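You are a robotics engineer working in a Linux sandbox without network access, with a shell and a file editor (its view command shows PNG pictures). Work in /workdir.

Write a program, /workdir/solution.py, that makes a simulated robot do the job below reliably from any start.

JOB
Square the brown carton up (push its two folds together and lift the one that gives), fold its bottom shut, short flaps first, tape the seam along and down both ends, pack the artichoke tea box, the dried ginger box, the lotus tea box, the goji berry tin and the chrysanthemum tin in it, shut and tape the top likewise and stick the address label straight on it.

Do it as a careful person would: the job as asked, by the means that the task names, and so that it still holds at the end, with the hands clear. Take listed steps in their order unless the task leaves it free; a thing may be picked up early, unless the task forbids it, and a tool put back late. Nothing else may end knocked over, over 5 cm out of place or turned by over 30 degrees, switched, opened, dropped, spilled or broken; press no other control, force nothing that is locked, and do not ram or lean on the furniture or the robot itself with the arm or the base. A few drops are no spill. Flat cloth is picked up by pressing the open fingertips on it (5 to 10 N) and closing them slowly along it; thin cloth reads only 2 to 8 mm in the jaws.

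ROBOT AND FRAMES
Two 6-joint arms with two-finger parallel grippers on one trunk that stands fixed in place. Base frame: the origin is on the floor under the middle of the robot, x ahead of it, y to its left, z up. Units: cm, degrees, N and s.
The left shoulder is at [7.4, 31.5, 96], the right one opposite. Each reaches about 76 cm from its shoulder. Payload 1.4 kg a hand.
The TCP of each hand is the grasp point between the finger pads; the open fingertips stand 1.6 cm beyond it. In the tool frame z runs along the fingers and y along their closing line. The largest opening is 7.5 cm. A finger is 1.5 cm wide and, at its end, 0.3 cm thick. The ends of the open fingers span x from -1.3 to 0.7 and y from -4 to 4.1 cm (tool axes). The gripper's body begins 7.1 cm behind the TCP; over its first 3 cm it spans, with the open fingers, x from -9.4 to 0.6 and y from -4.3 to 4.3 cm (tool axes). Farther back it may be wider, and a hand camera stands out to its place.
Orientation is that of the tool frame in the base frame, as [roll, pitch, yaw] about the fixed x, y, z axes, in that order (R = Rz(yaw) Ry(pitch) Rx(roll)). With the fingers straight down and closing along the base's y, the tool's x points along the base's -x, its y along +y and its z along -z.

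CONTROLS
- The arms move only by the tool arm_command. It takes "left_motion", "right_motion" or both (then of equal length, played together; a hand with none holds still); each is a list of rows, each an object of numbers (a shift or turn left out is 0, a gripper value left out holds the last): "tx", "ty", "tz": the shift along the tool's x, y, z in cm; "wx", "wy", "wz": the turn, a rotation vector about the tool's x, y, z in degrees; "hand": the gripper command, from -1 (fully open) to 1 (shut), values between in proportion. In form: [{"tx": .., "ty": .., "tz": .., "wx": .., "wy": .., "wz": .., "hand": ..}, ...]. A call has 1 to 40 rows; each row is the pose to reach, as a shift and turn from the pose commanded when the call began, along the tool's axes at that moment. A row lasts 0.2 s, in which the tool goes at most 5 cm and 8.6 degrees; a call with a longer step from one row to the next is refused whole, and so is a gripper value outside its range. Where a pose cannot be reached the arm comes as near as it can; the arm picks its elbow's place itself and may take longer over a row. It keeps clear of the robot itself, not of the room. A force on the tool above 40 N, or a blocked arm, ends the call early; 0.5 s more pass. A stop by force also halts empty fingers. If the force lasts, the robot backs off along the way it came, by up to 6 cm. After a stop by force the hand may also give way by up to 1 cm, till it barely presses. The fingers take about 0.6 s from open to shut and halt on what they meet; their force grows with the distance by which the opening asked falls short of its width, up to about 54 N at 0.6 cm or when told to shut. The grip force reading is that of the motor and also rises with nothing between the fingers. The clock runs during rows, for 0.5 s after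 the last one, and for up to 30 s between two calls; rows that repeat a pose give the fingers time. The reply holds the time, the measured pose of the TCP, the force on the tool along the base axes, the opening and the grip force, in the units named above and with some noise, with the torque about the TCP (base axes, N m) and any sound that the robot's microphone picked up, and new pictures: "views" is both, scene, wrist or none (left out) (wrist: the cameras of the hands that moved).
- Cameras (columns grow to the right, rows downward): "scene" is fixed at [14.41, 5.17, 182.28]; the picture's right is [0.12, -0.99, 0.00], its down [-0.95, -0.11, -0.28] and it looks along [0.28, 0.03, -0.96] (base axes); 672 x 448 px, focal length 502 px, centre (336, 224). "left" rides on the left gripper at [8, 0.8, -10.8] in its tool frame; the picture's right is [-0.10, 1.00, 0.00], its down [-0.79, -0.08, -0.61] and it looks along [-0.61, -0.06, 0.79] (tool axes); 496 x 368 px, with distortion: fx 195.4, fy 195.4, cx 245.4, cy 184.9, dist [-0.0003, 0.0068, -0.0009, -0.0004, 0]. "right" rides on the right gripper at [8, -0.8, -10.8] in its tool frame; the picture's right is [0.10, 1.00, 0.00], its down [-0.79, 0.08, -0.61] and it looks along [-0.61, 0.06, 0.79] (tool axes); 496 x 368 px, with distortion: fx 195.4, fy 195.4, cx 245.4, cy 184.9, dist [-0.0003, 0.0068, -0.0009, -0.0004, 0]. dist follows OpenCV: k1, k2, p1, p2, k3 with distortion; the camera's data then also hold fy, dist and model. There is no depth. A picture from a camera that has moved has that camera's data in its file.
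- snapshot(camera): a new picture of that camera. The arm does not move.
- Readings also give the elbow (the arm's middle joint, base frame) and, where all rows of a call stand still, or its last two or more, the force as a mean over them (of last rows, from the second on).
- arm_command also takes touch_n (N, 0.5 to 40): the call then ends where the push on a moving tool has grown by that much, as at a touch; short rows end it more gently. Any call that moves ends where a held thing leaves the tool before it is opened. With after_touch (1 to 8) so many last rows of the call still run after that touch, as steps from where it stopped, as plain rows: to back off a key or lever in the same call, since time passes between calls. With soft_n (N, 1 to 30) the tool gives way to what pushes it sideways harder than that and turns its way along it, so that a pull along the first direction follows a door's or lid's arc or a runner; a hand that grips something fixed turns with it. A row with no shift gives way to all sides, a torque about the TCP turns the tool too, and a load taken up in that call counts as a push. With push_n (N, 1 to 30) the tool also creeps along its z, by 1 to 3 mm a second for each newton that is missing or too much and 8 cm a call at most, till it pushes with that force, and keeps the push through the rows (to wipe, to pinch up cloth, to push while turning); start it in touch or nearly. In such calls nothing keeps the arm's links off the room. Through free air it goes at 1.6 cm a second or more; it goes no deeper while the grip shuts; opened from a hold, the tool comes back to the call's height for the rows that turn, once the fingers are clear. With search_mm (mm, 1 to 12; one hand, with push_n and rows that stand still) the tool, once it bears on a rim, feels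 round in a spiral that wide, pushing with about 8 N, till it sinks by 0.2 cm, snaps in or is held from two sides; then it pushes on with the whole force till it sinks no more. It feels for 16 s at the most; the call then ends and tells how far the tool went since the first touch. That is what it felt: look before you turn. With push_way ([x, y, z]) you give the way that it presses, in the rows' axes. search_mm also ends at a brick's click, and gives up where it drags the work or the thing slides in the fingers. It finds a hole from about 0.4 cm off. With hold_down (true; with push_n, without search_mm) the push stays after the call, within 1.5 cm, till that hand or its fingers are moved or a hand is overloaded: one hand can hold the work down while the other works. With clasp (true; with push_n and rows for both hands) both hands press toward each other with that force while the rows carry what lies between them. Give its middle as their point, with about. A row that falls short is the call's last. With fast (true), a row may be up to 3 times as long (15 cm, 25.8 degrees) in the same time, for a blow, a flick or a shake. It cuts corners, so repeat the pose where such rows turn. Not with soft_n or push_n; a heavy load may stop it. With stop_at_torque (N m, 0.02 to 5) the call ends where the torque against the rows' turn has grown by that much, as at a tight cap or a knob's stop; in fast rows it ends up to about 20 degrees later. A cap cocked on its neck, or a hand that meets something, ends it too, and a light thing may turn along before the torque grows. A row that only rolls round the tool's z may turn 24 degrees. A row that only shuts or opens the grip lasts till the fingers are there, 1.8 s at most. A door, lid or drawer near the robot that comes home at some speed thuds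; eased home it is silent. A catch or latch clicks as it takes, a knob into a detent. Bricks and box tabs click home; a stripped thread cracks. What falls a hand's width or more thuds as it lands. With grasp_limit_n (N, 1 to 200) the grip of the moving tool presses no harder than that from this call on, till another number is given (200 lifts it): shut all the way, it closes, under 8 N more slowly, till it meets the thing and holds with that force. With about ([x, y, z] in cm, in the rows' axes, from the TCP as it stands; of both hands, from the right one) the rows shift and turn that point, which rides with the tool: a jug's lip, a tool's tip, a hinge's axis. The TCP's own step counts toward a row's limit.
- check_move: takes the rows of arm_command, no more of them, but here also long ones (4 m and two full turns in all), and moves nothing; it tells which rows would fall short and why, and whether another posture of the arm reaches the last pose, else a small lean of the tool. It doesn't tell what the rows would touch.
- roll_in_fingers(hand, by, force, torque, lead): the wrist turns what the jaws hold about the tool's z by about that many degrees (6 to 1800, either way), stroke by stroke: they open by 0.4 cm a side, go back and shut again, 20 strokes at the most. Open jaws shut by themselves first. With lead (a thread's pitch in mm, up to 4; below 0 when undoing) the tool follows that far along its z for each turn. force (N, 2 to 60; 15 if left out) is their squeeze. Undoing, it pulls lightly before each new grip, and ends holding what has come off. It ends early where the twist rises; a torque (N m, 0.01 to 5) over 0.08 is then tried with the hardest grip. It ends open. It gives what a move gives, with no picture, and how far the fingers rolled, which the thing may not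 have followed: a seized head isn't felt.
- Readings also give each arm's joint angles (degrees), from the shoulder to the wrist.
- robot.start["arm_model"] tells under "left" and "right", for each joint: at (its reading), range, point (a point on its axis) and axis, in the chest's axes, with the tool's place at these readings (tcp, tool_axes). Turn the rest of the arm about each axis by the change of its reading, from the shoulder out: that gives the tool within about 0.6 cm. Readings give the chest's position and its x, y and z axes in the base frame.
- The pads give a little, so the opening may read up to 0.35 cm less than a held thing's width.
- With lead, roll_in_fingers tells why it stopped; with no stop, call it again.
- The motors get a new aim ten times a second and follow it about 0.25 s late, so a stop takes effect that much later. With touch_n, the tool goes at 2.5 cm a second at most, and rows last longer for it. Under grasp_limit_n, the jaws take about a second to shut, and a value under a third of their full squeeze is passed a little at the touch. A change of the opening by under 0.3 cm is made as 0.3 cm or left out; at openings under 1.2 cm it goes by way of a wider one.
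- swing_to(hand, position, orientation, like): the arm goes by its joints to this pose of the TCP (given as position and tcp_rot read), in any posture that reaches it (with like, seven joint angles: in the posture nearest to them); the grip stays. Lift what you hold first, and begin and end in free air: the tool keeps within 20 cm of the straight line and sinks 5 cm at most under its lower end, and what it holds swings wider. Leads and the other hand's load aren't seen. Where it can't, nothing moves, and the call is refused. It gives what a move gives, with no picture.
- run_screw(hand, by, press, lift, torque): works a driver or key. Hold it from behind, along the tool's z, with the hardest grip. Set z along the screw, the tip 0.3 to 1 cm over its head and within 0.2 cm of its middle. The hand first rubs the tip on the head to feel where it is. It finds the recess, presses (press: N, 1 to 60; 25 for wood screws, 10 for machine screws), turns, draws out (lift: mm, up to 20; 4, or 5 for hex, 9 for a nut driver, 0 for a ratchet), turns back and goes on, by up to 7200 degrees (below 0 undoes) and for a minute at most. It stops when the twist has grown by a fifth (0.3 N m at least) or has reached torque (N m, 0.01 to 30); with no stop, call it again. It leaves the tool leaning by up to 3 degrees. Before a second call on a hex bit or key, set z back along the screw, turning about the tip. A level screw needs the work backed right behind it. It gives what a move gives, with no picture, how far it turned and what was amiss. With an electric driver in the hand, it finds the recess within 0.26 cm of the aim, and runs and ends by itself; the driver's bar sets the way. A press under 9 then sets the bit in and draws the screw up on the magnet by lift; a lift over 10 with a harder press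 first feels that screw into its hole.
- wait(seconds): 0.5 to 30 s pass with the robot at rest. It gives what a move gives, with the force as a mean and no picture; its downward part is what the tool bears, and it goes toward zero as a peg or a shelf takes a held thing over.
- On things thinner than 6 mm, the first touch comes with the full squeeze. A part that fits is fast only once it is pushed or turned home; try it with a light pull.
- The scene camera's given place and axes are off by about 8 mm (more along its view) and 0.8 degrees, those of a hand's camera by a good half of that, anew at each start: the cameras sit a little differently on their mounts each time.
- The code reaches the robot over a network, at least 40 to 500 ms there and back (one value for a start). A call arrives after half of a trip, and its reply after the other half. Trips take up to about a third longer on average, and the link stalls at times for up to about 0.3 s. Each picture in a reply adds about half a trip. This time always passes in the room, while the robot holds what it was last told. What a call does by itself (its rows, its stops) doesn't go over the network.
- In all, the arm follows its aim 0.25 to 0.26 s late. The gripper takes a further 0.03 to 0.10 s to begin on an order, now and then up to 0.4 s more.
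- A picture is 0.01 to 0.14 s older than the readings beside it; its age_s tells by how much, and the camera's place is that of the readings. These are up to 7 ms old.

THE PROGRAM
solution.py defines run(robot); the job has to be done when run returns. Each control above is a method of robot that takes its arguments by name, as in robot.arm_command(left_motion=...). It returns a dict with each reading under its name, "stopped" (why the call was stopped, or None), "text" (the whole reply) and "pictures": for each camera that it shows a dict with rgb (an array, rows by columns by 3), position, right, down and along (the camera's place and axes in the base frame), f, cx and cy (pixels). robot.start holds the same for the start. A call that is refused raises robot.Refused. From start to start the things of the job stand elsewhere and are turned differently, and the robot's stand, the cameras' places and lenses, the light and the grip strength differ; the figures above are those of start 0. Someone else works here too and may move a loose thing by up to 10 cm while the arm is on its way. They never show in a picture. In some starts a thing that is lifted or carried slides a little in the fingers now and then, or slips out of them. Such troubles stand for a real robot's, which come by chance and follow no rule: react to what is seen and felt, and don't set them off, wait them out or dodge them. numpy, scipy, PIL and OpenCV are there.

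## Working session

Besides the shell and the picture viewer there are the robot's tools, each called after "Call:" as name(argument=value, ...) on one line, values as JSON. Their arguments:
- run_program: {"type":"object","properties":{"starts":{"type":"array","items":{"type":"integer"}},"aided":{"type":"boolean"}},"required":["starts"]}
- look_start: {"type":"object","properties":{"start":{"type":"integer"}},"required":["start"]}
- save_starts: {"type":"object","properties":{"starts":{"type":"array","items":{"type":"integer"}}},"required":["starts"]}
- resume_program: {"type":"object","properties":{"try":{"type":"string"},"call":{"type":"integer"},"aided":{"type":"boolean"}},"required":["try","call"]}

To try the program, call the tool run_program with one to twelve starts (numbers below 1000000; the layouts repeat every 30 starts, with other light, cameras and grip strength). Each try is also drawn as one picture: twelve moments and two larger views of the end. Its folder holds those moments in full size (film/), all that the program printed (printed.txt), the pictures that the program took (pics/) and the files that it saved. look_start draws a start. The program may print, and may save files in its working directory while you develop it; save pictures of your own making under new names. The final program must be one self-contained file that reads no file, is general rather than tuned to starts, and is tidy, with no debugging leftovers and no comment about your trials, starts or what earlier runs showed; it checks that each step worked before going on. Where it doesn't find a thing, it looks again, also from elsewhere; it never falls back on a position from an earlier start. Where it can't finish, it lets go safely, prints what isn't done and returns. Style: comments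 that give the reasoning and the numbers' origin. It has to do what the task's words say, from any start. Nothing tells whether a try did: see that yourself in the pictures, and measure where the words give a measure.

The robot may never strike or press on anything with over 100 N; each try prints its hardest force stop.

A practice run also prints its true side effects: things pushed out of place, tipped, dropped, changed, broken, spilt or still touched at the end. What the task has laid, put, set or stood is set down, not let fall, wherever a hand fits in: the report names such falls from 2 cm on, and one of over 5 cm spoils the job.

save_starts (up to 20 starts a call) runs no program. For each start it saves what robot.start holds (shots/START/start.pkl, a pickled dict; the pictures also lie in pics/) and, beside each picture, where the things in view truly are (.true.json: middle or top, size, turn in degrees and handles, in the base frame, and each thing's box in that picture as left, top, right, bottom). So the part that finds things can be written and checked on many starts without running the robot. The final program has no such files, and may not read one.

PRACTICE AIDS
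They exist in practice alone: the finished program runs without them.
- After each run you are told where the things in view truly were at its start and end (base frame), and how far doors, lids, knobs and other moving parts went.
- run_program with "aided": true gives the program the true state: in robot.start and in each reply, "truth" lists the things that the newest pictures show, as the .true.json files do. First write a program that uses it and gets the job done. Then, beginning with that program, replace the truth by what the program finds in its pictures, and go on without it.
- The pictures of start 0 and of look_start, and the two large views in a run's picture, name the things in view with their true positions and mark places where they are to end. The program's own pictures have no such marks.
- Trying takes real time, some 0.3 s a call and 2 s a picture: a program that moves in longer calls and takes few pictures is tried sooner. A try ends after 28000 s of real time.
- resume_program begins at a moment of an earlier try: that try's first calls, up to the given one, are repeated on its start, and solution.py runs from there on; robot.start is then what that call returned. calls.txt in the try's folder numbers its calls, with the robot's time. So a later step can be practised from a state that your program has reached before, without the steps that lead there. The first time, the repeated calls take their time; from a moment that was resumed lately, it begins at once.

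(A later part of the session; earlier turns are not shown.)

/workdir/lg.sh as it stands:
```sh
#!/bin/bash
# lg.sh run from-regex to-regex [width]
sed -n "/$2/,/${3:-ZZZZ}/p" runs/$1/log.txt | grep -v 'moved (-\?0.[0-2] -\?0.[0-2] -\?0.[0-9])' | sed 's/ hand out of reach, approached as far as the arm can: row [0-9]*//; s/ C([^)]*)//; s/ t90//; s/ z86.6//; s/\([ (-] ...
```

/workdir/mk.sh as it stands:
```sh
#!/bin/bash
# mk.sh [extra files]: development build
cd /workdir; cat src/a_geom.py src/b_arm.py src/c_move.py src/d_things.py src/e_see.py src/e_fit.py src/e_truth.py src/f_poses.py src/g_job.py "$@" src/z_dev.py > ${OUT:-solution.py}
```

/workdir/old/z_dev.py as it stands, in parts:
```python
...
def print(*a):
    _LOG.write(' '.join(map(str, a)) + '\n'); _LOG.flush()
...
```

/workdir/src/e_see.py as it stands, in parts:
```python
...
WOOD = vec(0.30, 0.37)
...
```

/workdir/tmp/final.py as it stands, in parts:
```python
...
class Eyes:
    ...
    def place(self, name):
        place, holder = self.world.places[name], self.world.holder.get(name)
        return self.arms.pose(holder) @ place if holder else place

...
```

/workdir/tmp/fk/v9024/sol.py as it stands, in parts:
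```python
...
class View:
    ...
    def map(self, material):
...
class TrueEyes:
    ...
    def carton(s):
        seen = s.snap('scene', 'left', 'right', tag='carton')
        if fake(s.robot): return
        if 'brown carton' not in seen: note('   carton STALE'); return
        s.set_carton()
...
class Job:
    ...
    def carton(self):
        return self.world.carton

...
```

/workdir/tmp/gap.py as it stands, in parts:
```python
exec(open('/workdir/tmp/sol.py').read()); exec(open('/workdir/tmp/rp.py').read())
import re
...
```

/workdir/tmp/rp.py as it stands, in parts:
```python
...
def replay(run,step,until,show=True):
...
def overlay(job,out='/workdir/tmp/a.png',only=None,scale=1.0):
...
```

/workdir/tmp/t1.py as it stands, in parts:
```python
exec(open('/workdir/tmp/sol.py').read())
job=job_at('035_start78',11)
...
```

View /workdir/tmp/a.png

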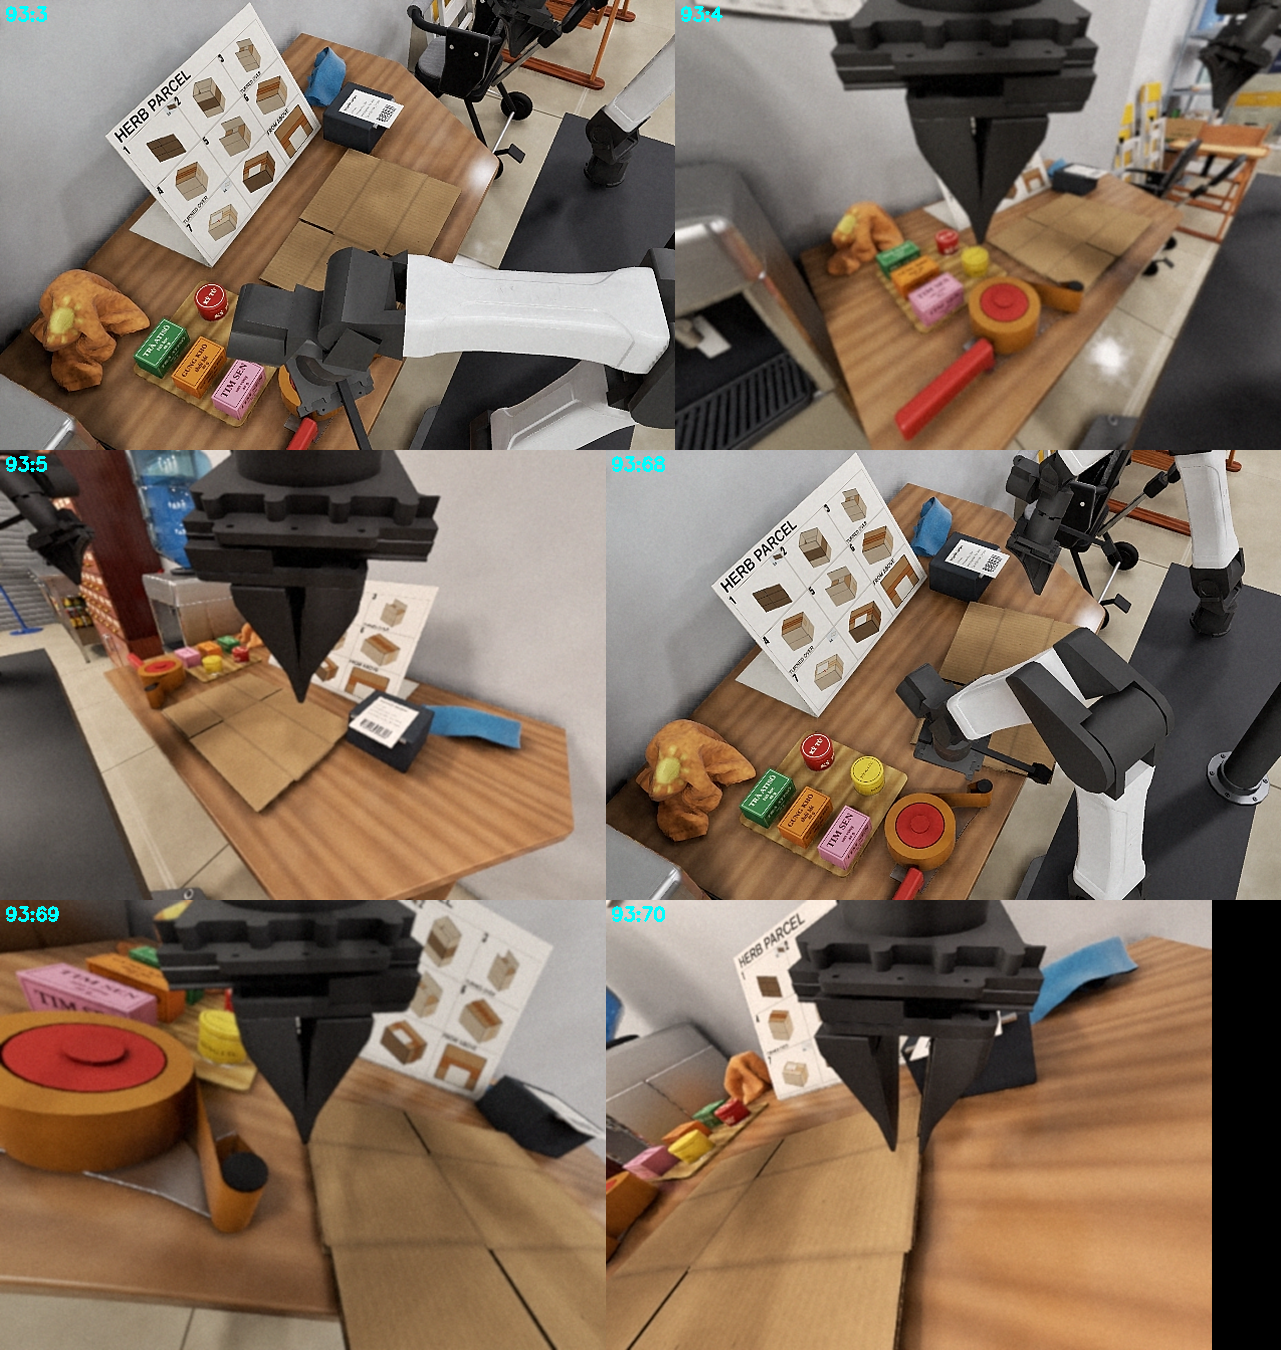

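```bash
cd /workdir; cat src/e_see.py; cat tmp/sol.py
```

```text
# ---------------------------------------------------------------- pictures

# Colours are points (log red/green, log green/blue) after white balance. Glare and print draw a colour toward grey
# and shade deepens it, so each is a sector of that plane: its direction, half its width, and its least strength.
WOOD = vec(0.30, 0.37)
COLOURS = dict(green=(131, 26, 0.15), pink=(-15, 12, 0.2), red=(16, 11, 0.45), yellow=(82, 6, 0.85), orange=(63, 6.5, 0.85))


def soft(v):
    """A smooth step from 0 to 1 about v = 0."""
    return 0.5 + 0.5 * np.tanh(v)


class View:
    """One picture with, for each material, how much each pixel looks like it."""

    def __init__(self, name, picture, cast=(0, 0)):
        self.read = Pose(picture['position'], nearest_rotation(np.column_stack([picture[k] for k in ('right', 'down', 'along')])))
        self.f, self.centre = picture['f'], vec(picture['cx'], picture['cy'])
        self.dist = picture.get('dist', np.zeros(5))
        self.rgb = cv2.GaussianBlur(picture['rgb'].astype(np.float32), (0, 0), 0.7) + 6
        log = np.log(cv2.GaussianBlur(self.rgb, (0, 0), 0.8))
        self.light = log.mean(2) - np.percentile(log.mean(2), 97)
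        self.chroma = log[..., :2] - log[..., 1:]
        self.name, self.cast, self.maps = name, cast, {}
        self.hidden = np.zeros((math.ceil(log.shape[0] / 6), math.ceil(log.shape[1] / 6)), bool)  # by the arms, in cells of 6 pixels

    def project(self, camera, points):
        """Pixels of points; those behind the camera or far outside the picture go to (-99, -99)."""
        local = camera.inv() @ points
        ahead = local[..., 2:] > 0.55 * np.linalg.norm(local[..., :2], axis=-1, keepdims=True) + 0.5
        flat = local[..., :2] / np.where(ahead, local[..., 2:], 1e3)
        r2 = (flat ** 2).sum(-1, keepdims=True)
        k1, k2, p1, p2, k3 = self.dist
        flat = flat * (1 + r2 * (k1 + r2 * (k2 + r2 * k3)) + 2 * flat @ [[p2], [p1]]) + r2 * vec(p2, p1)
        return np.where(ahead, flat * self.f + self.centre, -99)

    def inside(self, pixels, margin=3):
        return ((pixels > margin) & (pixels < vec(*self.light.shape[::-1]) - 1 - margin)).all(-1)

    def hide(self, camera, balls, parts):
        rows, columns = np.indices(self.hidden.shape) * 6 + 2.5
        flat = (np.c_[columns.ravel(), rows.ravel()] - self.centre) / self.f
        points = camera @ np.c_[flat * (1 - self.dist[1] * (flat ** 2).sum(1, keepdims=True) ** 2), np.ones(len(flat))]
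        hidden = behind_balls(balls, camera.p, points) | np.isfinite(entries(parts, camera.p, points).min(1))
        self.hidden = cv2.dilate(hidden.reshape(self.hidden.shape).astype(np.uint8), np.ones((3, 3))) > 0

    def free(self, pixels):
        cells = np.clip(pixels // 6, 0, np.array(self.hidden.shape[::-1]) - 1).astype(int)
        return ~self.hidden[cells[..., 1], cells[..., 0]]

    def colour_cast(self):
        """From the table, which is most of the brown in front of the robot, and the least yellow of it."""
        pixels = self.project(self.read, np.array([[(x, y, TABLE) for x in range(32, 80)] for y in range(-40, 40)]))
        chroma = sample(self.chroma, pixels)[self.inside(pixels) & (sample(self.light, pixels) > -2)]
        chroma = chroma[np.linalg.norm(chroma - WOOD, axis=1) < 0.2]
        yellowness = chroma[:, 1] - chroma[:, 0]
        return np.median(chroma[yellowness <= np.percentile(yellowness, 70)], 0) - WOOD

    def map(self, material):
        if material not in self.maps:
            chroma, lit = self.chroma - self.cast, soft((self.light + 2.5) / 0.25)
            if material in ('card', 'wood'):
                yellower = cv2.GaussianBlur(chroma[..., 1] - chroma[..., 0], (0, 0), 1) - (WOOD[1] - WOOD[0])
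                like = soft((0.13 - abs(yellower - 0.04)) / 0.03) * soft((chroma.sum(2) - 0.38) / 0.06) * lit
                if material == 'card':  # it is yellower than the table by 0.07, but less so in the light that the table throws back
                    like = np.maximum(like * (0.45 + 0.55 * soft((yellower - 0.03) / 0.025)), self.map('orange'))  # or it is taped
            elif material == 'white':
                like = soft((0.19 - np.linalg.norm(chroma, axis=2)) / 0.05) * soft((self.light + 0.55) / 0.2)
            elif material in ('dark', 'finger'):
                like = np.maximum(soft((0.42 - np.linalg.norm(chroma, axis=2)) / 0.12) * soft((-0.9 - self.light) / 0.3), 1 - lit)
            else:
                hue, half, least = COLOURS[material]
                strength, off = np.linalg.norm(chroma, axis=2), abs(wrap(np.degrees(np.arctan2(chroma[..., 1], chroma[..., 0])) - hue))
                like = soft((0.05 + strength * np.radians(half - off)) / 0.04) * soft((strength - least + 0.5 * np.minimum(self.light + 1.3, 0)) / 0.08)
            self.maps[material] = like.astype(np.float32)
        return self.maps[material]


def sample(image, pixels):
    """The picture's values at a table of pixels."""
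    if not pixels.size:
        return np.zeros(pixels.shape[:2] + image.shape[2:])
    return cv2.remap(image, pixels.astype(np.float32), None, cv2.INTER_LINEAR, borderMode=cv2.BORDER_REPLICATE)


class Solid:
    """A convex body in its own axes: the planes of its faces, and its edges with the faces that meet in them."""

    def __init__(self, corners):
        hull = ConvexHull(corners)
        self.planes = np.unique(hull.equations.round(4) + 0.0, axis=0)
        pairs = [(i, k, j) for i, around in enumerate(hull.neighbors) for k, j in enumerate(around)
                 if i < j and hull.equations[i, :3] @ hull.equations[j, :3] < 0.9999]
        self.ends = hull.points[[np.delete(hull.simplices[i], k) for i, k, _ in pairs]]
        self.faces = hull.equations[[[i, j] for i, _, j in pairs]]


@functools.lru_cache(None)
def cuboid(*size):
    return Solid(np.array(list(itertools.product(*[(-s / 2, s / 2) for s in size]))))


def prism(outline, low, high):
    return Solid(np.array([(x, y, z) for x, y in outline for z in (low, high)]))


def cylinder(radius, low, high):
    return prism([(1.006 * radius * cos(a), 1.006 * radius * sin(a)) for a in range(0, 360, 15)], low, high)


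# A solid at a pose. One without a material only hides what lies behind it.
Part = collections.namedtuple('Part', 'solid pose material owner', defaults=[None])


def entries(parts, eye, points):
    """Where the rays from the eye through the points enter each part, as a share of the way (inf: never)."""
    normals = np.vstack([part.solid.planes[:, :3] @ part.pose.R.T for part in parts])
    heights = np.concatenate([part.solid.planes @ np.r_[part.pose.inv() @ eye, 1] for part in parts])
    first = np.cumsum([0] + [len(part.solid.planes) for part in parts[:-1]])
    rates = (points - eye) @ normals.T + 1e-12
    shares = -heights / rates
    enter = np.maximum.reduceat(np.where(rates < 0, shares, -np.inf), first, 1)
    leave = np.minimum.reduceat(np.where(rates > 0, shares, np.inf), first, 1)
    return np.where((enter < leave) & (enter > 0), enter, np.inf)


def behind_balls(balls, eye, points):
    rays, centres = points - eye, balls[:, :3] - eye
    along = rays / np.linalg.norm(rays, axis=1, keepdims=True) @ centres.T
    return (((centres ** 2).sum(1) - along ** 2 < balls[:, 3] ** 2) & (along > 0)).any(1)


class Outline:
    """Points on the parts' visible contours in one view, about every 6 pixels."""

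    def __init__(self, view, camera, parts, everywhere=False):
        eye, rows = camera.p, []
        for k, part in enumerate(parts):
            facing = part.solid.faces @ np.r_[part.pose.inv() @ eye, 1] > 0
            contour = (facing[:, 0] != facing[:, 1]) & bool(part.material)
            ends = part.pose @ part.solid.ends[contour]
            rows.append(np.c_[ends.reshape(-1, 6), part.solid.faces[contour, :, :3].sum(1) @ part.pose.R.T, np.full(len(ends), k)])
        rows = np.vstack(rows)
        counts = np.ceil(np.linalg.norm(rows[:, 3:6] - rows[:, :3], axis=1) / 0.35).astype(int)
        shares = np.concatenate([(np.arange(n) + 0.5) / n for n in counts])[:, None]
        rows = np.repeat(rows, counts, 0)
        points = rows[:, :3] + shares * (rows[:, 3:6] - rows[:, :3])
        pixels = view.project(camera, points)
        steps = np.linalg.norm(view.project(camera, points + (rows[:, 3:6] - rows[:, :3]) / np.repeat(counts, counts)[:, None]) - pixels, axis=1)
        keep = view.inside(pixels) & (np.diff(np.cumsum(np.minimum(steps, 6)) // 6, prepend=0) > 0)
        rows, points, pixels = rows[keep], points[keep], pixels[keep]
        outward = np.cross(rows[:, 3:6] - rows[:, :3], points - eye)
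        outward *= (np.sign((outward * rows[:, 6:9]).sum(1)) / np.linalg.norm(outward, axis=1))[:, None]
        normals = (outward @ camera.R)[:, :2]
        scale = view.f / (camera.inv() @ points)[:, 2] / np.linalg.norm(normals, axis=1)  # pixels per cm
        own = rows[:, 9].astype(int)
        behind = entries(parts, eye, points + outward * (2.5 / scale)[:, None])
        keep = (behind.min(1) > 1 - 0.6 / np.linalg.norm(points - eye, axis=1)) & (entries(parts, eye, points + 0.02 * outward).min(1) > 0.995)
        materials = np.array([str(part.material) for part in parts])
        inner = np.isfinite(behind.min(1)) & (materials[behind.argmin(1)] == materials[own])  # the same material lies behind
        keep &= np.where(materials[own] == 'finger', ~inner, view.free(pixels) | everywhere)
        self.part, self.points, self.pixels, self.outward, self.scale = own[keep], points[keep], pixels[keep], outward[keep], scale[keep]
        self.normals = (normals / np.linalg.norm(normals, axis=1, keepdims=True))[keep]
        self.material, self.inner = materials[self.part], inner[keep]

    def match(self, view, reach):
        """The four best edges in the picture across each point: their offsets in pixels, and strengths from 0 to 1."""
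        steps = np.arange(-reach - 4, reach + 5)
        lines = self.pixels[:, None] + steps[:, None] * self.normals[:, None]
        aside = 1.5 * self.normals[:, None, ::-1] * [1, -1]
        colour = sum(sample(view.rgb, lines + k * aside) for k in (-1, 0, 1))
        change = (colour[:, 5:-3] - colour[:, 3:-5]) / (colour[:, 5:-3] + colour[:, 3:-5] + 60)
        contrast = np.sqrt(change.mean(2) ** 2 + 12 * change.var(2))
        slope = np.linalg.norm(colour[:, 5:-3] - colour[:, 3:-5], axis=2) * np.sqrt(contrast / (abs(change.mean(2)) + 0.3 * contrast + 1e-6))
        like = np.zeros(lines.shape[:2])
        for material in set(self.material):
            like[self.material == material] = sample(view.map(material), lines[self.material == material])
        within, beyond = (like[:, :-8] + like[:, 1:-7] + like[:, 2:-6]) / 3, (like[:, 6:-2] + like[:, 7:-1] + like[:, 8:]) / 3
        strength = contrast ** 2 / (contrast ** 2 + 0.04 ** 2) * np.where(self.inner[:, None], 0.6 * np.maximum(within, beyond), within * (1 - 0.8 * beyond))
        before, here, after = slope[:, :-2], slope[:, 1:-1], slope[:, 2:]
        free = view.inside(lines[:, 5:-5], 1) & (view.free(lines[:, 5:-5]) | (self.material == 'finger')[:, None])
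        strength = strength[:, 1:-1] * ((here >= before) & (here > after) & free)
        offsets = steps[5:-5] + 0.5 * (before - after) / np.minimum(before + after - 2 * here, -1e-6)
        best = np.argsort(-strength, 1)[:, :4]
        return np.clip(np.take_along_axis(offsets, best, 1), -reach, reach), np.take_along_axis(strength, best, 1)
"""LOADER (exec it; do not overwrite): builds src (or $SOL) as module S, exports its names; dat(run), state(run,step), job_at(run,step)"""
import os; os.environ["OMP_NUM_THREADS"]=os.environ["OPENBLAS_NUM_THREADS"]="1"
import sys,json,glob,importlib.util,subprocess,atexit,shutil,types
_d='/workdir/tmp/fk/v%d'%os.getpid(); os.makedirs(_d,exist_ok=True); os.chdir(_d); atexit.register(shutil.rmtree,_d,True)
if 'SOL' not in os.environ: subprocess.run('OUT=%s/sol.py /workdir/mk.sh %s'%(_d,os.environ.get('EXTRA','/dev/null')),shell=True)
_sp=importlib.util.spec_from_file_location('sol',os.environ.get('SOL',_d+'/sol.py')); S=importlib.util.module_from_spec(_sp); _sp.loader.exec_module(S)
globals().update({k:v for k,v in vars(S).items() if not k.startswith('__')})
def dat(run): return [json.loads(l) for l in open('/workdir/runs/%s/dat.jsonl'%run)]
def state(run,step): return open_state([d for d in dat(run) if d.get('step')==step][-1]['state'])
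def job_at(run,step): return resumed_job(types.SimpleNamespace(),state(run,step))
```

```bash
cd /workdir; cat src/d_things.py; cat src/z_dev.py
```

```text
# ---------------------------------------------------------------- the things (sizes in cm)

TABLE = 74.0
LONG, WIDE, HIGH, FLAP, CARD = 22.0, 15.0, 10.1, 7.6, 0.35  # the carton: inside length and width, walls, flaps, card
SPRUNG = 52  # degrees that a folded long flap keeps when it is let go
FLAT = 2  # degrees between the walls of the flat carton
OUT = dict(near=-X, left=Y, far=X, right=-Y)  # its walls, as it stands before the robot
ENDS = dict(upper=1, lower=-1)


def spot(x, y, yaw):
    return Pose([x, y, TABLE], turn(yaw * Z))


def yaw_of(pose):
    return heading(pose.R[:, 0])


def hinge(wall):
    """Where a flap turns, seen from the middle of the rim. The short flaps lie one card lower."""
    return OUT[wall] * (WIDE + CARD) / 2 if wall in ('near', 'far') else OUT[wall] * (LONG + CARD) / 2 - CARD * Z


def on_flap(wall, angle, along, off=0):
    """A point so far along a flap that is folded in by an angle, and so far off its middle plane."""
    return hinge(wall) + along * (Z * cos(angle) - OUT[wall] * sin(angle)) + off * flap_normal(wall, angle)


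def flap_normal(wall, angle):
    return OUT[wall] * cos(angle) + Z * sin(angle)


class Carton:
    """The carton as twelve plates. Its own axes: x across, y along the seam, z to the upper end.
    While it lies, that end points at the robot and the far wall is on top."""

    def __init__(self, place, lying=True, shear=FLAT):
        self.place, self.lying, self.shear = place, lying, shear
        self.flaps = {(end, wall): 0.0 for end in ENDS for wall in OUT}

    def copy(self, **changes):
        twin = Carton(self.place, self.lying, self.shear)
        twin.flaps = dict(self.flaps)
        vars(twin).update(changes)
        return twin

    @property
    def shut(self):
        """With one end folded shut it cannot shear."""
        return 90 in self.flaps.values()

    @property
    def pose(self):
        if self.lying:
            return self.place @ Pose((CARD + WIDE / 2 * sin(self.shear)) * Z, turn(-90 * Y))
        return self.place + (HIGH / 2 + (CARD / 2 if self.flaps['lower', 'near'] else FLAP)) * Z

    @property
    def rim(self):
        return self.pose @ Pose(HIGH / 2 * Z)

    def rim_at(self, wall):
        """The rim's axes as one wall has them: an end wall turns with the shear."""
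        middle = Pose(OUT[wall] * LONG / 2)
        return self.rim @ middle @ Pose(R=turn((self.shear - 90) * (wall in SIDES) * Z)) @ middle.inv()

    @property
    def floor(self):
        """Under the middle of the wall that it lies on."""
        return self.place @ Pose(WIDE / 2 * cos(self.shear) * Y)

    def set_flaps(self, angle, *walls):
        self.flaps.update({('upper', wall): angle for wall in walls})

    def turn_over(self):
        """Name its parts anew once it lies with the other end toward the robot."""
        mirror = dict(near='far', far='near', left='left', right='right')
        self.flaps = {(end, wall): self.flaps['lower' if end == 'upper' else 'upper', mirror[wall]] for end, wall in self.flaps}
        self.lying = True

    def plates(self):
        """Each wall and flap as a block whose x is its outward normal."""
        slant = vec(sin(self.shear), -cos(self.shear), 0)
        plates, pose = {}, self.pose
        for wall, out in OUT.items():
            if wall in ('near', 'far'):
                normal, middle, size, width = out, out[0] * slant * WIDE / 2, (CARD, LONG, HIGH), LONG
            else:
                normal, middle, size, width = out[1] * np.cross(Z, slant), out * LONG / 2, (CARD, WIDE, HIGH - 2 * CARD), WIDE - 2 * CARD
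            own = pose @ Pose(middle + normal * CARD / 2, np.column_stack([normal, np.cross(Z, normal), Z]))
            plates[wall] = Block(own, size)
            for end, sign in ENDS.items():
                fold = Pose(sign * size[2] / 2 * Z, turn(-sign * self.flaps[end, wall] * Y))
                plates[end, wall] = Block(own @ fold @ Pose(sign * FLAP / 2 * Z), (CARD, width, FLAP))
        return plates

    def as_seen(self):
        """The same with one lid for the flaps of an end that is shut, as its seam hardly shows."""
        plates = self.plates()
        for end, sign in ENDS.items():
            if all(self.flaps[end, wall] == 90 for wall in OUT):
                plates = {key: plate for key, plate in plates.items() if key[0] != end}
                plates[end] = Block(self.pose @ Pose(sign * HIGH / 2 * Z), (WIDE + 2 * CARD, LONG + CARD, CARD))
        return plates

    def points(self):
        """Points all over it, as balls of no size."""
        grid = np.array([(0, a, b) for a in np.linspace(-1, 1, 5) for b in (-1, 1)])
        return np.vstack([np.c_[plate.pose @ (grid * plate.half), np.zeros(len(grid))] for plate in self.plates().values()])


# The tape gun's axes: from the middle of its roller, x away from the handle, y toward the roll, z along the roller.
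ROLLER_R, GUN_HALF = 1.25, 2.9
GUN_BLOCKS = [((-10.5, 5.9, 0), (10.6, 10.6, 5.8)), ((-2.1, 0.9, 0), (6.8, 4.4, 5.8)), ((-23, 3.1, 0), (13, 2.4, 3))]
GUN_BALLS = np.vstack([beads((0, 0, -1.6), (0, 0, 1.6), ROLLER_R, 2), beads((-3, 1, -1.2), (-3, 1, 1.2), 1.7, 2),
                       beads((-17, 3.1, 0), (-28.5, 3.1, 0), 1.6, 5),
                       [(-10.4 + 2.4 * cos(a), 6 + 2.4 * sin(a), 0, 3) for a in range(0, 360, 60)]])
GUN_WEIGHT, GUN_BALANCE = 4.9, vec(-15.5, 3.8, 0)

BOX, TIN = vec(7.8, 4.6, 4.0), vec(5.3, 5.3, 4.0)
GOODS = {'artichoke tea box': BOX, 'dried ginger box': BOX, 'lotus tea box': BOX, 'goji berry tin': TIN, 'chrysanthemum tin': TIN}
GRIPPED = {'tape gun': 2.2, 'address label': 0, **{name: size[1] for name, size in GOODS.items()}}  # the opening that holds each
BOARD_TOP = TABLE + 0.8  # the goods stand on a cutting board

# The label's axes: from its middle, x along it into the feeder.
LABEL = vec(11.4, 7.6, 0.04)
LABEL_TOP = TABLE + 7.5
FEEDER, FEEDER_PLACE = vec(10.7, 11.9, 7.3), Pose([2.95, 0, -3.85])

# The table's axes start at its near left corner, and the instruction board's under the middle of its foot.
TABLE_OUTLINE = [(0, 0), (0, -84.4), (32.3, -105.2), (59.8, -105.2), (59.8, 0)]
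BOARD, BOARD_LEAN = vec(0.3, 42.2, 30.4), Pose(R=turn(29 * Y)) @ Pose(15.2 * Z)

# What to keep clear of, as (pose, size) in each thing's axes. With the table go the ornament on it and the water cooler beside it.
BLOCKS = {'table': [(Pose([50, -15, 3]), (18, 20, 8)), (Pose([49, -12, 6]), (11, 12, 12)), (Pose([50, 20, 6]), (45, 34, 90))],
          'instruction board': [(BOARD_LEAN, BOARD + 1)],
          'tape gun': [(Pose(middle), size) for middle, size in GUN_BLOCKS],
          'label feeder': [(Pose(-0.4 * X), FEEDER + [1, 0, 0.4])],
          'address label': [(Pose(), LABEL + 0.4 * Z)],
          **{name: [(Pose(), size)] for name, size in GOODS.items()}}
ROBOT = [Block(Pose([4.5, 0, 87]), (24, 84, 5)), Block(Pose([0, 0, 120]), (8, 8, 70))]  # its base plate and camera mast


class World:
    """Where everything was last seen or put."""

    def __init__(self):
        self.carton = None
        self.places = {}  # of the other things, by name
        self.holder = {}  # the hand that holds a thing; its place is then in that tool's frame

    def room(self, without=()):
        """What stands on and around the table, but for the carton."""
        return ROBOT + [Block(place @ pose, size) for name, place in self.places.items()
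                        if name not in without and name not in self.holder for pose, size in BLOCKS[name]]

    def table(self):
        return Block(self.places['table'] @ Pose([30, -52, -2]), (60, 104, 4))

    def obstacles(self):
        if not self.carton:  # nothing is known yet, but nothing on the table is higher than this
            return ROBOT + [Block(Pose([60, 0, TABLE]), (80, 130, 16))]
        return self.room() + [self.table()] + list(self.carton.plates().values())

    def from_edge(self, points):
        """How far points lie inside the table's near edge and its cut right corner."""
        x, y, _ = np.moveaxis(self.places['table'].inv() @ points[..., :3], -1, 0)
        return np.minimum(x, (y + 84) * cos(32) + x * sin(32))


def pack_state(job):
    a, w, e = job.arms, job.world, job.eyes
    def plain(v):
        if isinstance(v, Pose): return ('Pose', v.p, v.R, v.push)
        if isinstance(v, Carton): return ('Carton', {k: plain(x) for k, x in vars(v).items()})
        if isinstance(v, dict): return {k: plain(x) for k, x in v.items()}
        if isinstance(v, list): return [plain(x) for x in v]
        return v
    d = dict(T=DEV['T'], model={k: DEV['start'][k] for k in ('arm_model', 'chest position')},
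             arms={k: getattr(a, k) for k in ('aim', 'goal', 'fault', 'adrift', 'load', 'held', 'read', 'reply')}, world=vars(w),
             eyes={k: getattr(e, k) for k in ('casts', 'mount', 'skew', 'slots', 'cov', 'postures')},
             job={k: v for k, v in vars(job).items() if k not in ('arms', 'world', 'eyes')})
    d['arms']['reply'] = {k: v for k, v in a.reply.items() if k not in ('pictures', 'truth')}
    return dict(n=DEV['n'], blob=base64.b64encode(zlib.compress(pickle.dumps(plain(d)))).decode())
def open_state(s):
    def rich(v):
        if isinstance(v, tuple) and v and isinstance(v[0], str) and v[0] == 'Pose': p = Pose(v[1], v[2]); p.push = v[3]; return p
        if isinstance(v, tuple) and v and isinstance(v[0], str) and v[0] == 'Carton': c = Carton(None); vars(c).update(rich(v[1])); return c
        if isinstance(v, dict): return {k: rich(x) for k, x in v.items()}
        if isinstance(v, list): return [rich(x) for x in v]
        return v
    return dict(rich(pickle.loads(zlib.decompress(base64.b64decode(s['blob'])))), n=s['n'])
class Resumed:
    def __init__(s, robot, d): s._r = robot; s.start = dict(d['arms']['reply'], **d['model'])
    def __getattr__(s, k): return getattr(s._r, k)
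def resumed_job(robot, d):
    robot = Resumed(robot, d); init = Eyes.__init__
    Eyes.__init__ = lambda s, robot, arms, world: vars(s).update(robot=robot, arms=arms, world=world, views=[], seen={}, left_out=set())
    job = Job(robot); Eyes.__init__ = init
    for k in ('arms', 'world', 'eyes'): vars(getattr(job, k)).update(d[k])
    vars(job).update(d['job']); DEV.update(n=d['n'], T=d['T'], start=robot.start)
    return job
def run(robot):
    R = min(RESUME, key=lambda r: abs(r['clock'] - robot.start['clock']) + norm(vec(*r['right']) - robot.start['right_position'])) if robot.start['clock'] > 1 else None
    if R: job = resumed_job(robot, open_state(R['state'])); note('resumed', R['run'], 'clock %.1f, was %.1f' % (robot.start['clock'], R['clock']))
    else: DEV['start'] = robot.start; job = Job(robot)
    if fake(robot): robot.job = job
    t0 = time.process_time()
    try:
        for k, (name, step) in enumerate(job.steps()):
            if R and k < R['step']: continue
            if k >= globals().get('STOP', 99): break
            job.arms.wait(0.5); r = job.arms.reply
            dump(step=k, name=name, clock=r['clock'], right=r['right_position'], state=pack_state(job))
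            note('== %d %s: call %d, clock %.0f, cpu %.1f' % (k, name, DEV['n'], r['clock'], time.process_time() - t0)); job.attempt(step)
        job.arms.wait(0.5); r = job.arms.reply
        dump(step=k if k >= globals().get('STOP', 99) else k + 1, name='end', clock=r['clock'], right=r['right_position'], state=pack_state(job))
        note('== end: call %d, clock %.0f, cpu %.1f' % (DEV['n'], job.arms.reply['clock'], time.process_time() - t0), 'rest %.1f' % DEV.get('rest', 0))
    except Trouble as e:
        note('GAVE UP', e, 'clock %.0f' % job.arms.reply['clock'])
        if fake(robot): raise
        job.give_up()
    except Exception:
        import traceback; note(traceback.format_exc()[-1500:])
        if fake(robot): raise
```

```bash
cd /workdir; cat > tmp/t.py <<'E'
exec(open('/workdir/tmp/sol.py').read()); exec(open('/workdir/tmp/rp.py').read())
job=replay('039_start93',0,6,show=False)
e=job.eyes
print(e.casts, e.seen['carton'], job.carton.place.p)
overlay(job,'/workdir/tmp/b.png',only=['carton','table'])
T=[]
for v in e.views:
    ch=v.chroma-v.cast
    y=cv2.GaussianBlur(ch[...,1]-ch[...,0],(0,0),1)-(WOOD[1]-WOOD[0])
    a=(v.map('card')*255).astype(np.uint8); b=np.clip(128+y*800,0,255).astype(np.uint8)
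    T.append(np.vstack([cv2.resize(i,(int(i.shape[1]*448/i.shape[0]),448)) for i in (a,b)]))
im=np.vstack([cv2.imread('/workdir/tmp/b.png'),cv2.cvtColor(np.hstack(T),cv2.COLOR_GRAY2BGR)])
cv2.imwrite('/workdir/tmp/a.png',im)
E
python3 tmp/t.py
```

```text
{'scene': array([ 0.01561717, -0.00582915]), 'left': array([-0.0240904 ,  0.00712413]), 'right': array([0.02165653, 0.03162647])} (np.float64(137.91700589569854), np.float64(265.5)) [ 41.13734095 -11.16893599  74.        ]
```

View /workdir/tmp/a.png

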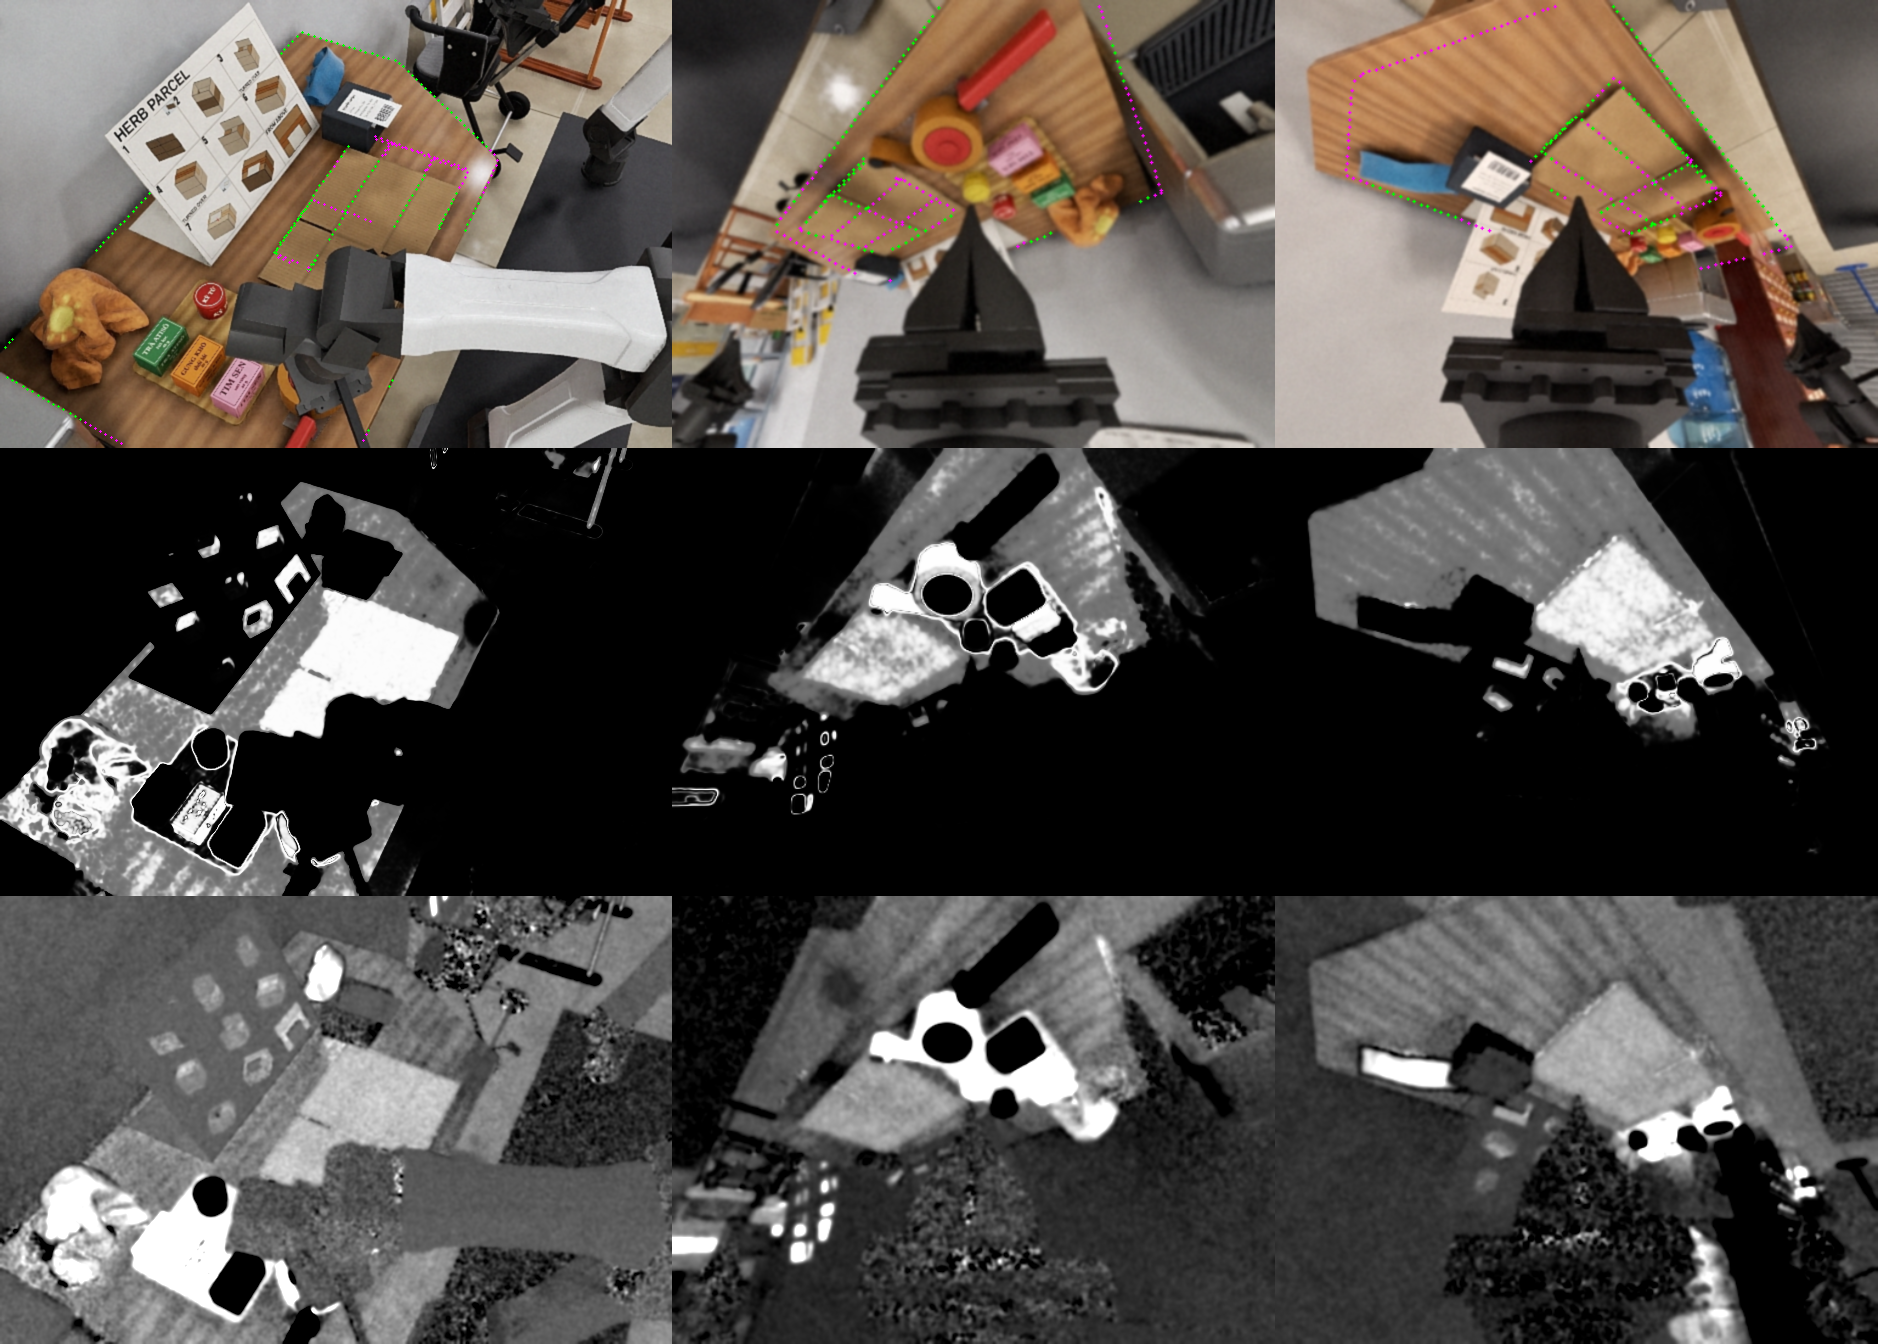

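```bash
cd /workdir; head -16 runs/039_start105/log.txt | cut -c1-200; echo; for s in 100 102 104 105 108 109 110 91 92 93 97 98; do grep -m1 'see carton' runs/039_start$s/log.txt | cut -c1-140; done; echo; ./lg.sh 039_start104 '== 4 ' '== 5 ' | cut -c1-200
```

```text
== 0 finding the things: call 1, clock 1, cpu 0.0
missing ['carton']
missing ['address label', 'lotus tea box']
missing ['carton']
TROUBLE cannot find the carton
missing ['carton']
missing []
23  see carton q0.80/245  (40.8 -7.2 6.0) sh2 f[0,0,0,0] D(-0.3 0.2 -0.0) t0 bw=178
23  see tape g q0.81/106  (29.5 15.1 76.9 -89.7) D(0.0 0.0 0.0 -0.3)
23  see addres q0.85/37  (48.1 -36.9 81.5 24.0) D(-0.2 0.2 0.0 0.0)
23  see artich q0.72/27  (60.1 31.6 76.8 -88.5) D(-0.1 -0.1 0.0 -1.5)
23  see dried  q0.78/22  (52.7 31.6 76.8 -87.0) D(-0.1 -0.1 0.0 -3.0)
23  see lotus  q0.76/13  (45.1 31.6 76.8 -90.8) D(0.1 -0.1 0.0 0.8)
23  see goji b q0.81/17  (57.9 20.8 76.8 -6.0) D(-0.1 -0.1 0.0 -0.0)
23  see chrysa q0.82/18  (47.8 20.8 76.8 6.0) D(-0.0 -0.1 0.0 0.0)
== 1 squaring the carton: call 24, clock 39, cpu 19.1

5  see carton q0.73/339  (47.3 -1.5 -0.3) sh2 f[0,0,0,0] D(-0.5 0.0 0.3) t0 bw=178
5  see carton q0.78/354  (48.0 -6.5 0.0) sh2 f[0,0,0,0] D(-1.2 0.0 -0.0) t0 bw=178
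5  see carton q0.74/427  (41.6 -3.6 1.6) sh3 f[0,0,0,0] D(0.0 0.6 0.4) t0 bw=178
23  see carton q0.80/245  (40.8 -7.2 6.0) sh2 f[0,0,0,0] D(-0.3 0.2 -0.0) t0 bw=178
5  see carton q0.78/342  (49.5 -8.0 5.0) sh2 f[0,0,0,0] D(-0.5 -0.3 0.0) t0 bw=178
5  see carton q0.81/383  (43.3 -7.9 8.2) sh2 f[0,0,0,0] D(-0.5 0.6 0.8) t0 bw=178
5  see carton q0.79/319  (41.4 -10.5 1.6) sh2 f[0,0,0,0] D(-0.9 0.3 0.4) t0 bw=178
5  see carton q0.78/432  (38.7 -3.1 15.0) sh2 f[0,0,0,0] D(0.1 0.3 -0.0) t0 bw=178
5  see carton q0.80/396  (42.0 -6.3 0.5) sh2 f[0,0,0,0] D(-0.2 -0.2 -0.5) t0 bw=178
5  see carton q0.51/265  (41.1 -11.2 -0.2) sh1 f[0,0,0,0] D(0.6 4.7 0.2) t0 bw=178
5  see carton q0.82/469  (32.1 -6.5 6.0) sh2 f[0,0,0,0] D(-0.2 -0.5 -0.0) t0 bw=178
5  see carton q0.76/371  (47.2 -1.6 -0.6) sh2 f[0,0,0,0] D(-0.4 0.1 0.6) t0 bw=178

== 4 taping the bottom: call 128, clock 248, cpu 29.8
131  see tape g q0.94/212  (34.7 19.2 76.9 -91.4) D(-.3 .7 .0 1.4)
132 round |l(.1 .2 .3) w5.00 |r(.2 .3 .4) w3.19 D(-.5 1.0 2.5)  tape gun
134  see tape g q0.87/174  (34.8 19.2 76.9 -91.6) D(-.4 .7 .0 1.6)
141  see carton q0.81/214  (46.3 -1.0 -40.8) sh88 f[90,90,90,90] D(-.5 1.0 1.8) 
141  see tape g q0.78/131  slid(.1 -.1 .2 -.2 -.1 .1)
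   >> 142  heard: rip
   >> 143  heard: rip, rip, snap
147  see carton q0.78/212 1/4 (46.4 -1.0 -41.6) sh88 f[90,90,90,90] D(-.5 .8 1.6) 
151  see carton q0.84/173  (46.4 -1.0 -41.6) sh88 f[90,90,90,90] D(-.4 .8 1.6) 
151  see tape g q0.73/122  slid(.1 -.1 .3 -.4 -.3 .4)
   >> 153  heard: rip, rip, rip
154 ran right |l(-.1 -.2 0) w2.19 |r(.2 .1 .0) D(-.4 .8 1.6)  (-.2 -10.0 1.4)
   >> 156  heard: rip, rip, rip, rip
156 ran top |l(.1 .3 .2) w2.19 |r(.2 .1 .1) D(-.4 .8 1.6)  (.3 8.8 1.1)
   >> 159  heard: snap
159 ran left |l(.2 .1 .3) w2.19 |r(.2 .1 .1) D(-.4 .9 2.6)  (-15.9 10.9 6.1)
167  see tape g q0.96/214  (35.1 19.7 76.9 -90.5) D(-.4 .7 .0 1.5)
171  see carton q0.74/308 0/4 (46.4 -1.1 -40.3) sh88 f[90,90,90,90] D(-.4 1.0 1.3) 
  tail right 778777877880000
175  see carton q0.74/344 0/4 (46.5 -1.0 -40.6) sh88 f[90,90,90,90] D(-.5 .9 1.6) 
  tail left 000000000000000
tape 7777777777777777777777 000000 ??9777
TROUBLE the tape does not cover the seam and both ends
181  see carton q0.69/275  (46.4 -1.0 -40.3) sh88 f[90,90,90,90] D(-.4 1.0 1.3) 
185  see carton q0.75/320 0/4 (46.4 -1.0 -40.8) sh88 f[90,90,90,90] D(-.4 1.0 1.8) 
  tail right 889999999994111
189  see carton q0.69/353 0/4 (46.5 -1.1 -40.7) sh88 f[90,90,90,90] D(-.5 .9 1.7) 
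  tail left 100000000000000
tape 7777777777777777777877 000000 999899
192  see tape g q0.95/212  (35.1 19.7 76.9 -90.7) D(-.3 .7 .0 1.7)
193 round |l(.1 0 .3) w4.98 D(-.5 .9 1.7)  tape gun
195  see tape g q0.86/174 0/3 (35.1 19.7 76.9 -90.7) D(-.3 .7 .0 1.7)
202  see carton q0.80/180  (46.5 -1.0 -41.7) sh89 f[90,90,90,90] D(-.5 .8 2.7) 
202  see tape g q0.68/116  slid(-.1 -.1 .4 -.2 -.1 .2)
   >> 204  heard: rip, rip, rip
205 ran right |l(.0 -.2 -.1) w2.19 |r(.3 0 .1) D(-.5 .8 2.7)  (-.1 -10.0 1.3)
   >> 207  heard: rip, rip, rip, rip
207 ran top |l(.1 .2 .2) w2.19 |r(.1 .2 .1) D(-.5 .8 2.7)  (.3 8.7 1.0)
   >> 210  heard: snap
210 ran left |l(.0 .1 .8) w2.19 |r(.2 .1 .1) D(-.6 .8 2.7)  (-15.9 10.8 6.5)
218  see tape g q0.96/209  (34.7 19.3 76.9 -92.0) D(-.3 .7 .0 2.0)
222  see carton q0.78/320 0/4 (46.4 -1.1 -40.6) sh88 f[90,90,90,90] D(-.5 1.0 1.6) 
  tail right 998888878881011
226  see carton q0.76/372 0/4 (46.5 -1.0 -40.7) sh88 f[90,90,90,90] D(-.6 .8 1.7) 
  tail left 000000000000000
tape 7777777777778878776778 000000 988987
TROUBLE the tape does not cover the seam and both ends
232  see carton q0.69/276  (46.5 -1.1 -40.6) sh88 f[90,90,90,90] D(-.6 .9 1.6) 
236  see carton q0.72/321 0/4 (46.5 -1.0 -40.5) sh89 f[90,90,90,90] D(-.5 .8 1.5) 
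  tail right 999989898883000
240  see carton q0.75/302 1/4 (46.5 -1.0 -40.6) sh88 f[90,90,90,90] D(-.6 .9 1.6) 
  tail left 000000000000000
tape 7777777777787777777777 000000 999998
243  see tape g q0.95/211  (34.7 19.3 76.9 -92.0) D(-.3 .7 .0 2.0)
244 round |l(.2 .0 .3) w5.00 D(-.6 .9 1.6)  tape gun
246  see tape g q0.87/176  (34.7 19.4 76.9 -92.1) D(-.3 .6 .0 2.1)
253  see carton q0.85/176  (46.5 -1.0 -41.5) sh89 f[90,90,90,90] D(-.6 .8 2.5) 
253  see tape g q0.68/118  slid(-.1 -.1 .3 -.3 -.1 .3)
   >> 255  heard: rip, rip, rip
256 ran right |l(.0 -.1 -.1) w2.19 |r(.3 0 .1) D(-.6 .8 2.5)  (-.2 -10.0 1.4)
   >> 258  heard: rip, rip, rip, rip
258 ran top |l(.1 .2 .1) w2.19 |r(.1 .2 .1) D(-.6 .8 2.5)  (.3 8.7 1.0)
   >> 260  heard: rip
   >> 261  heard: snap
261 ran left |l(.2 -.1 .6) w2.19 |r(.1 .1 .1) D(-.6 .8 2.5)  (-15.7 10.7 6.4)
269  see tape g q0.95/210  (34.9 19.8 76.9 -90.7) D(-.4 .7 .0 1.7)
273  see carton q0.74/335 0/4 (46.5 -1.0 -40.6) sh88 f[90,90,90,90] D(-.6 .9 1.6) 
  tail right 999998898883000
277  see carton q0.72/352 1/4 (46.5 -1.0 -40.7) sh88 f[90,90,90,90] D(-.6 .8 1.7) 
  tail left 311121112222000
tape 8777777777788777777777 221111 999999
TROUBLE the tape does not cover the seam and both ends
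283  see carton q0.71/273  (46.5 -1.1 -40.5) sh89 f[90,90,90,90] D(-.6 .9 1.5) 
287  see carton q0.74/324 1/4 (46.4 -1.1 -40.6) sh89 f[90,90,90,90] D(-.5 .9 1.6) 
  tail right 999998989994001
291  see carton q0.73/323 1/4 (46.5 -1.0 -40.4) sh88 f[90,90,90,90] D(-.6 .9 1.4) 
  tail left 654455555553000
tape 8787777777777777777778 555555 999999
== 5 laying it on its side: call 292, clock 641, cpu 92.6
```

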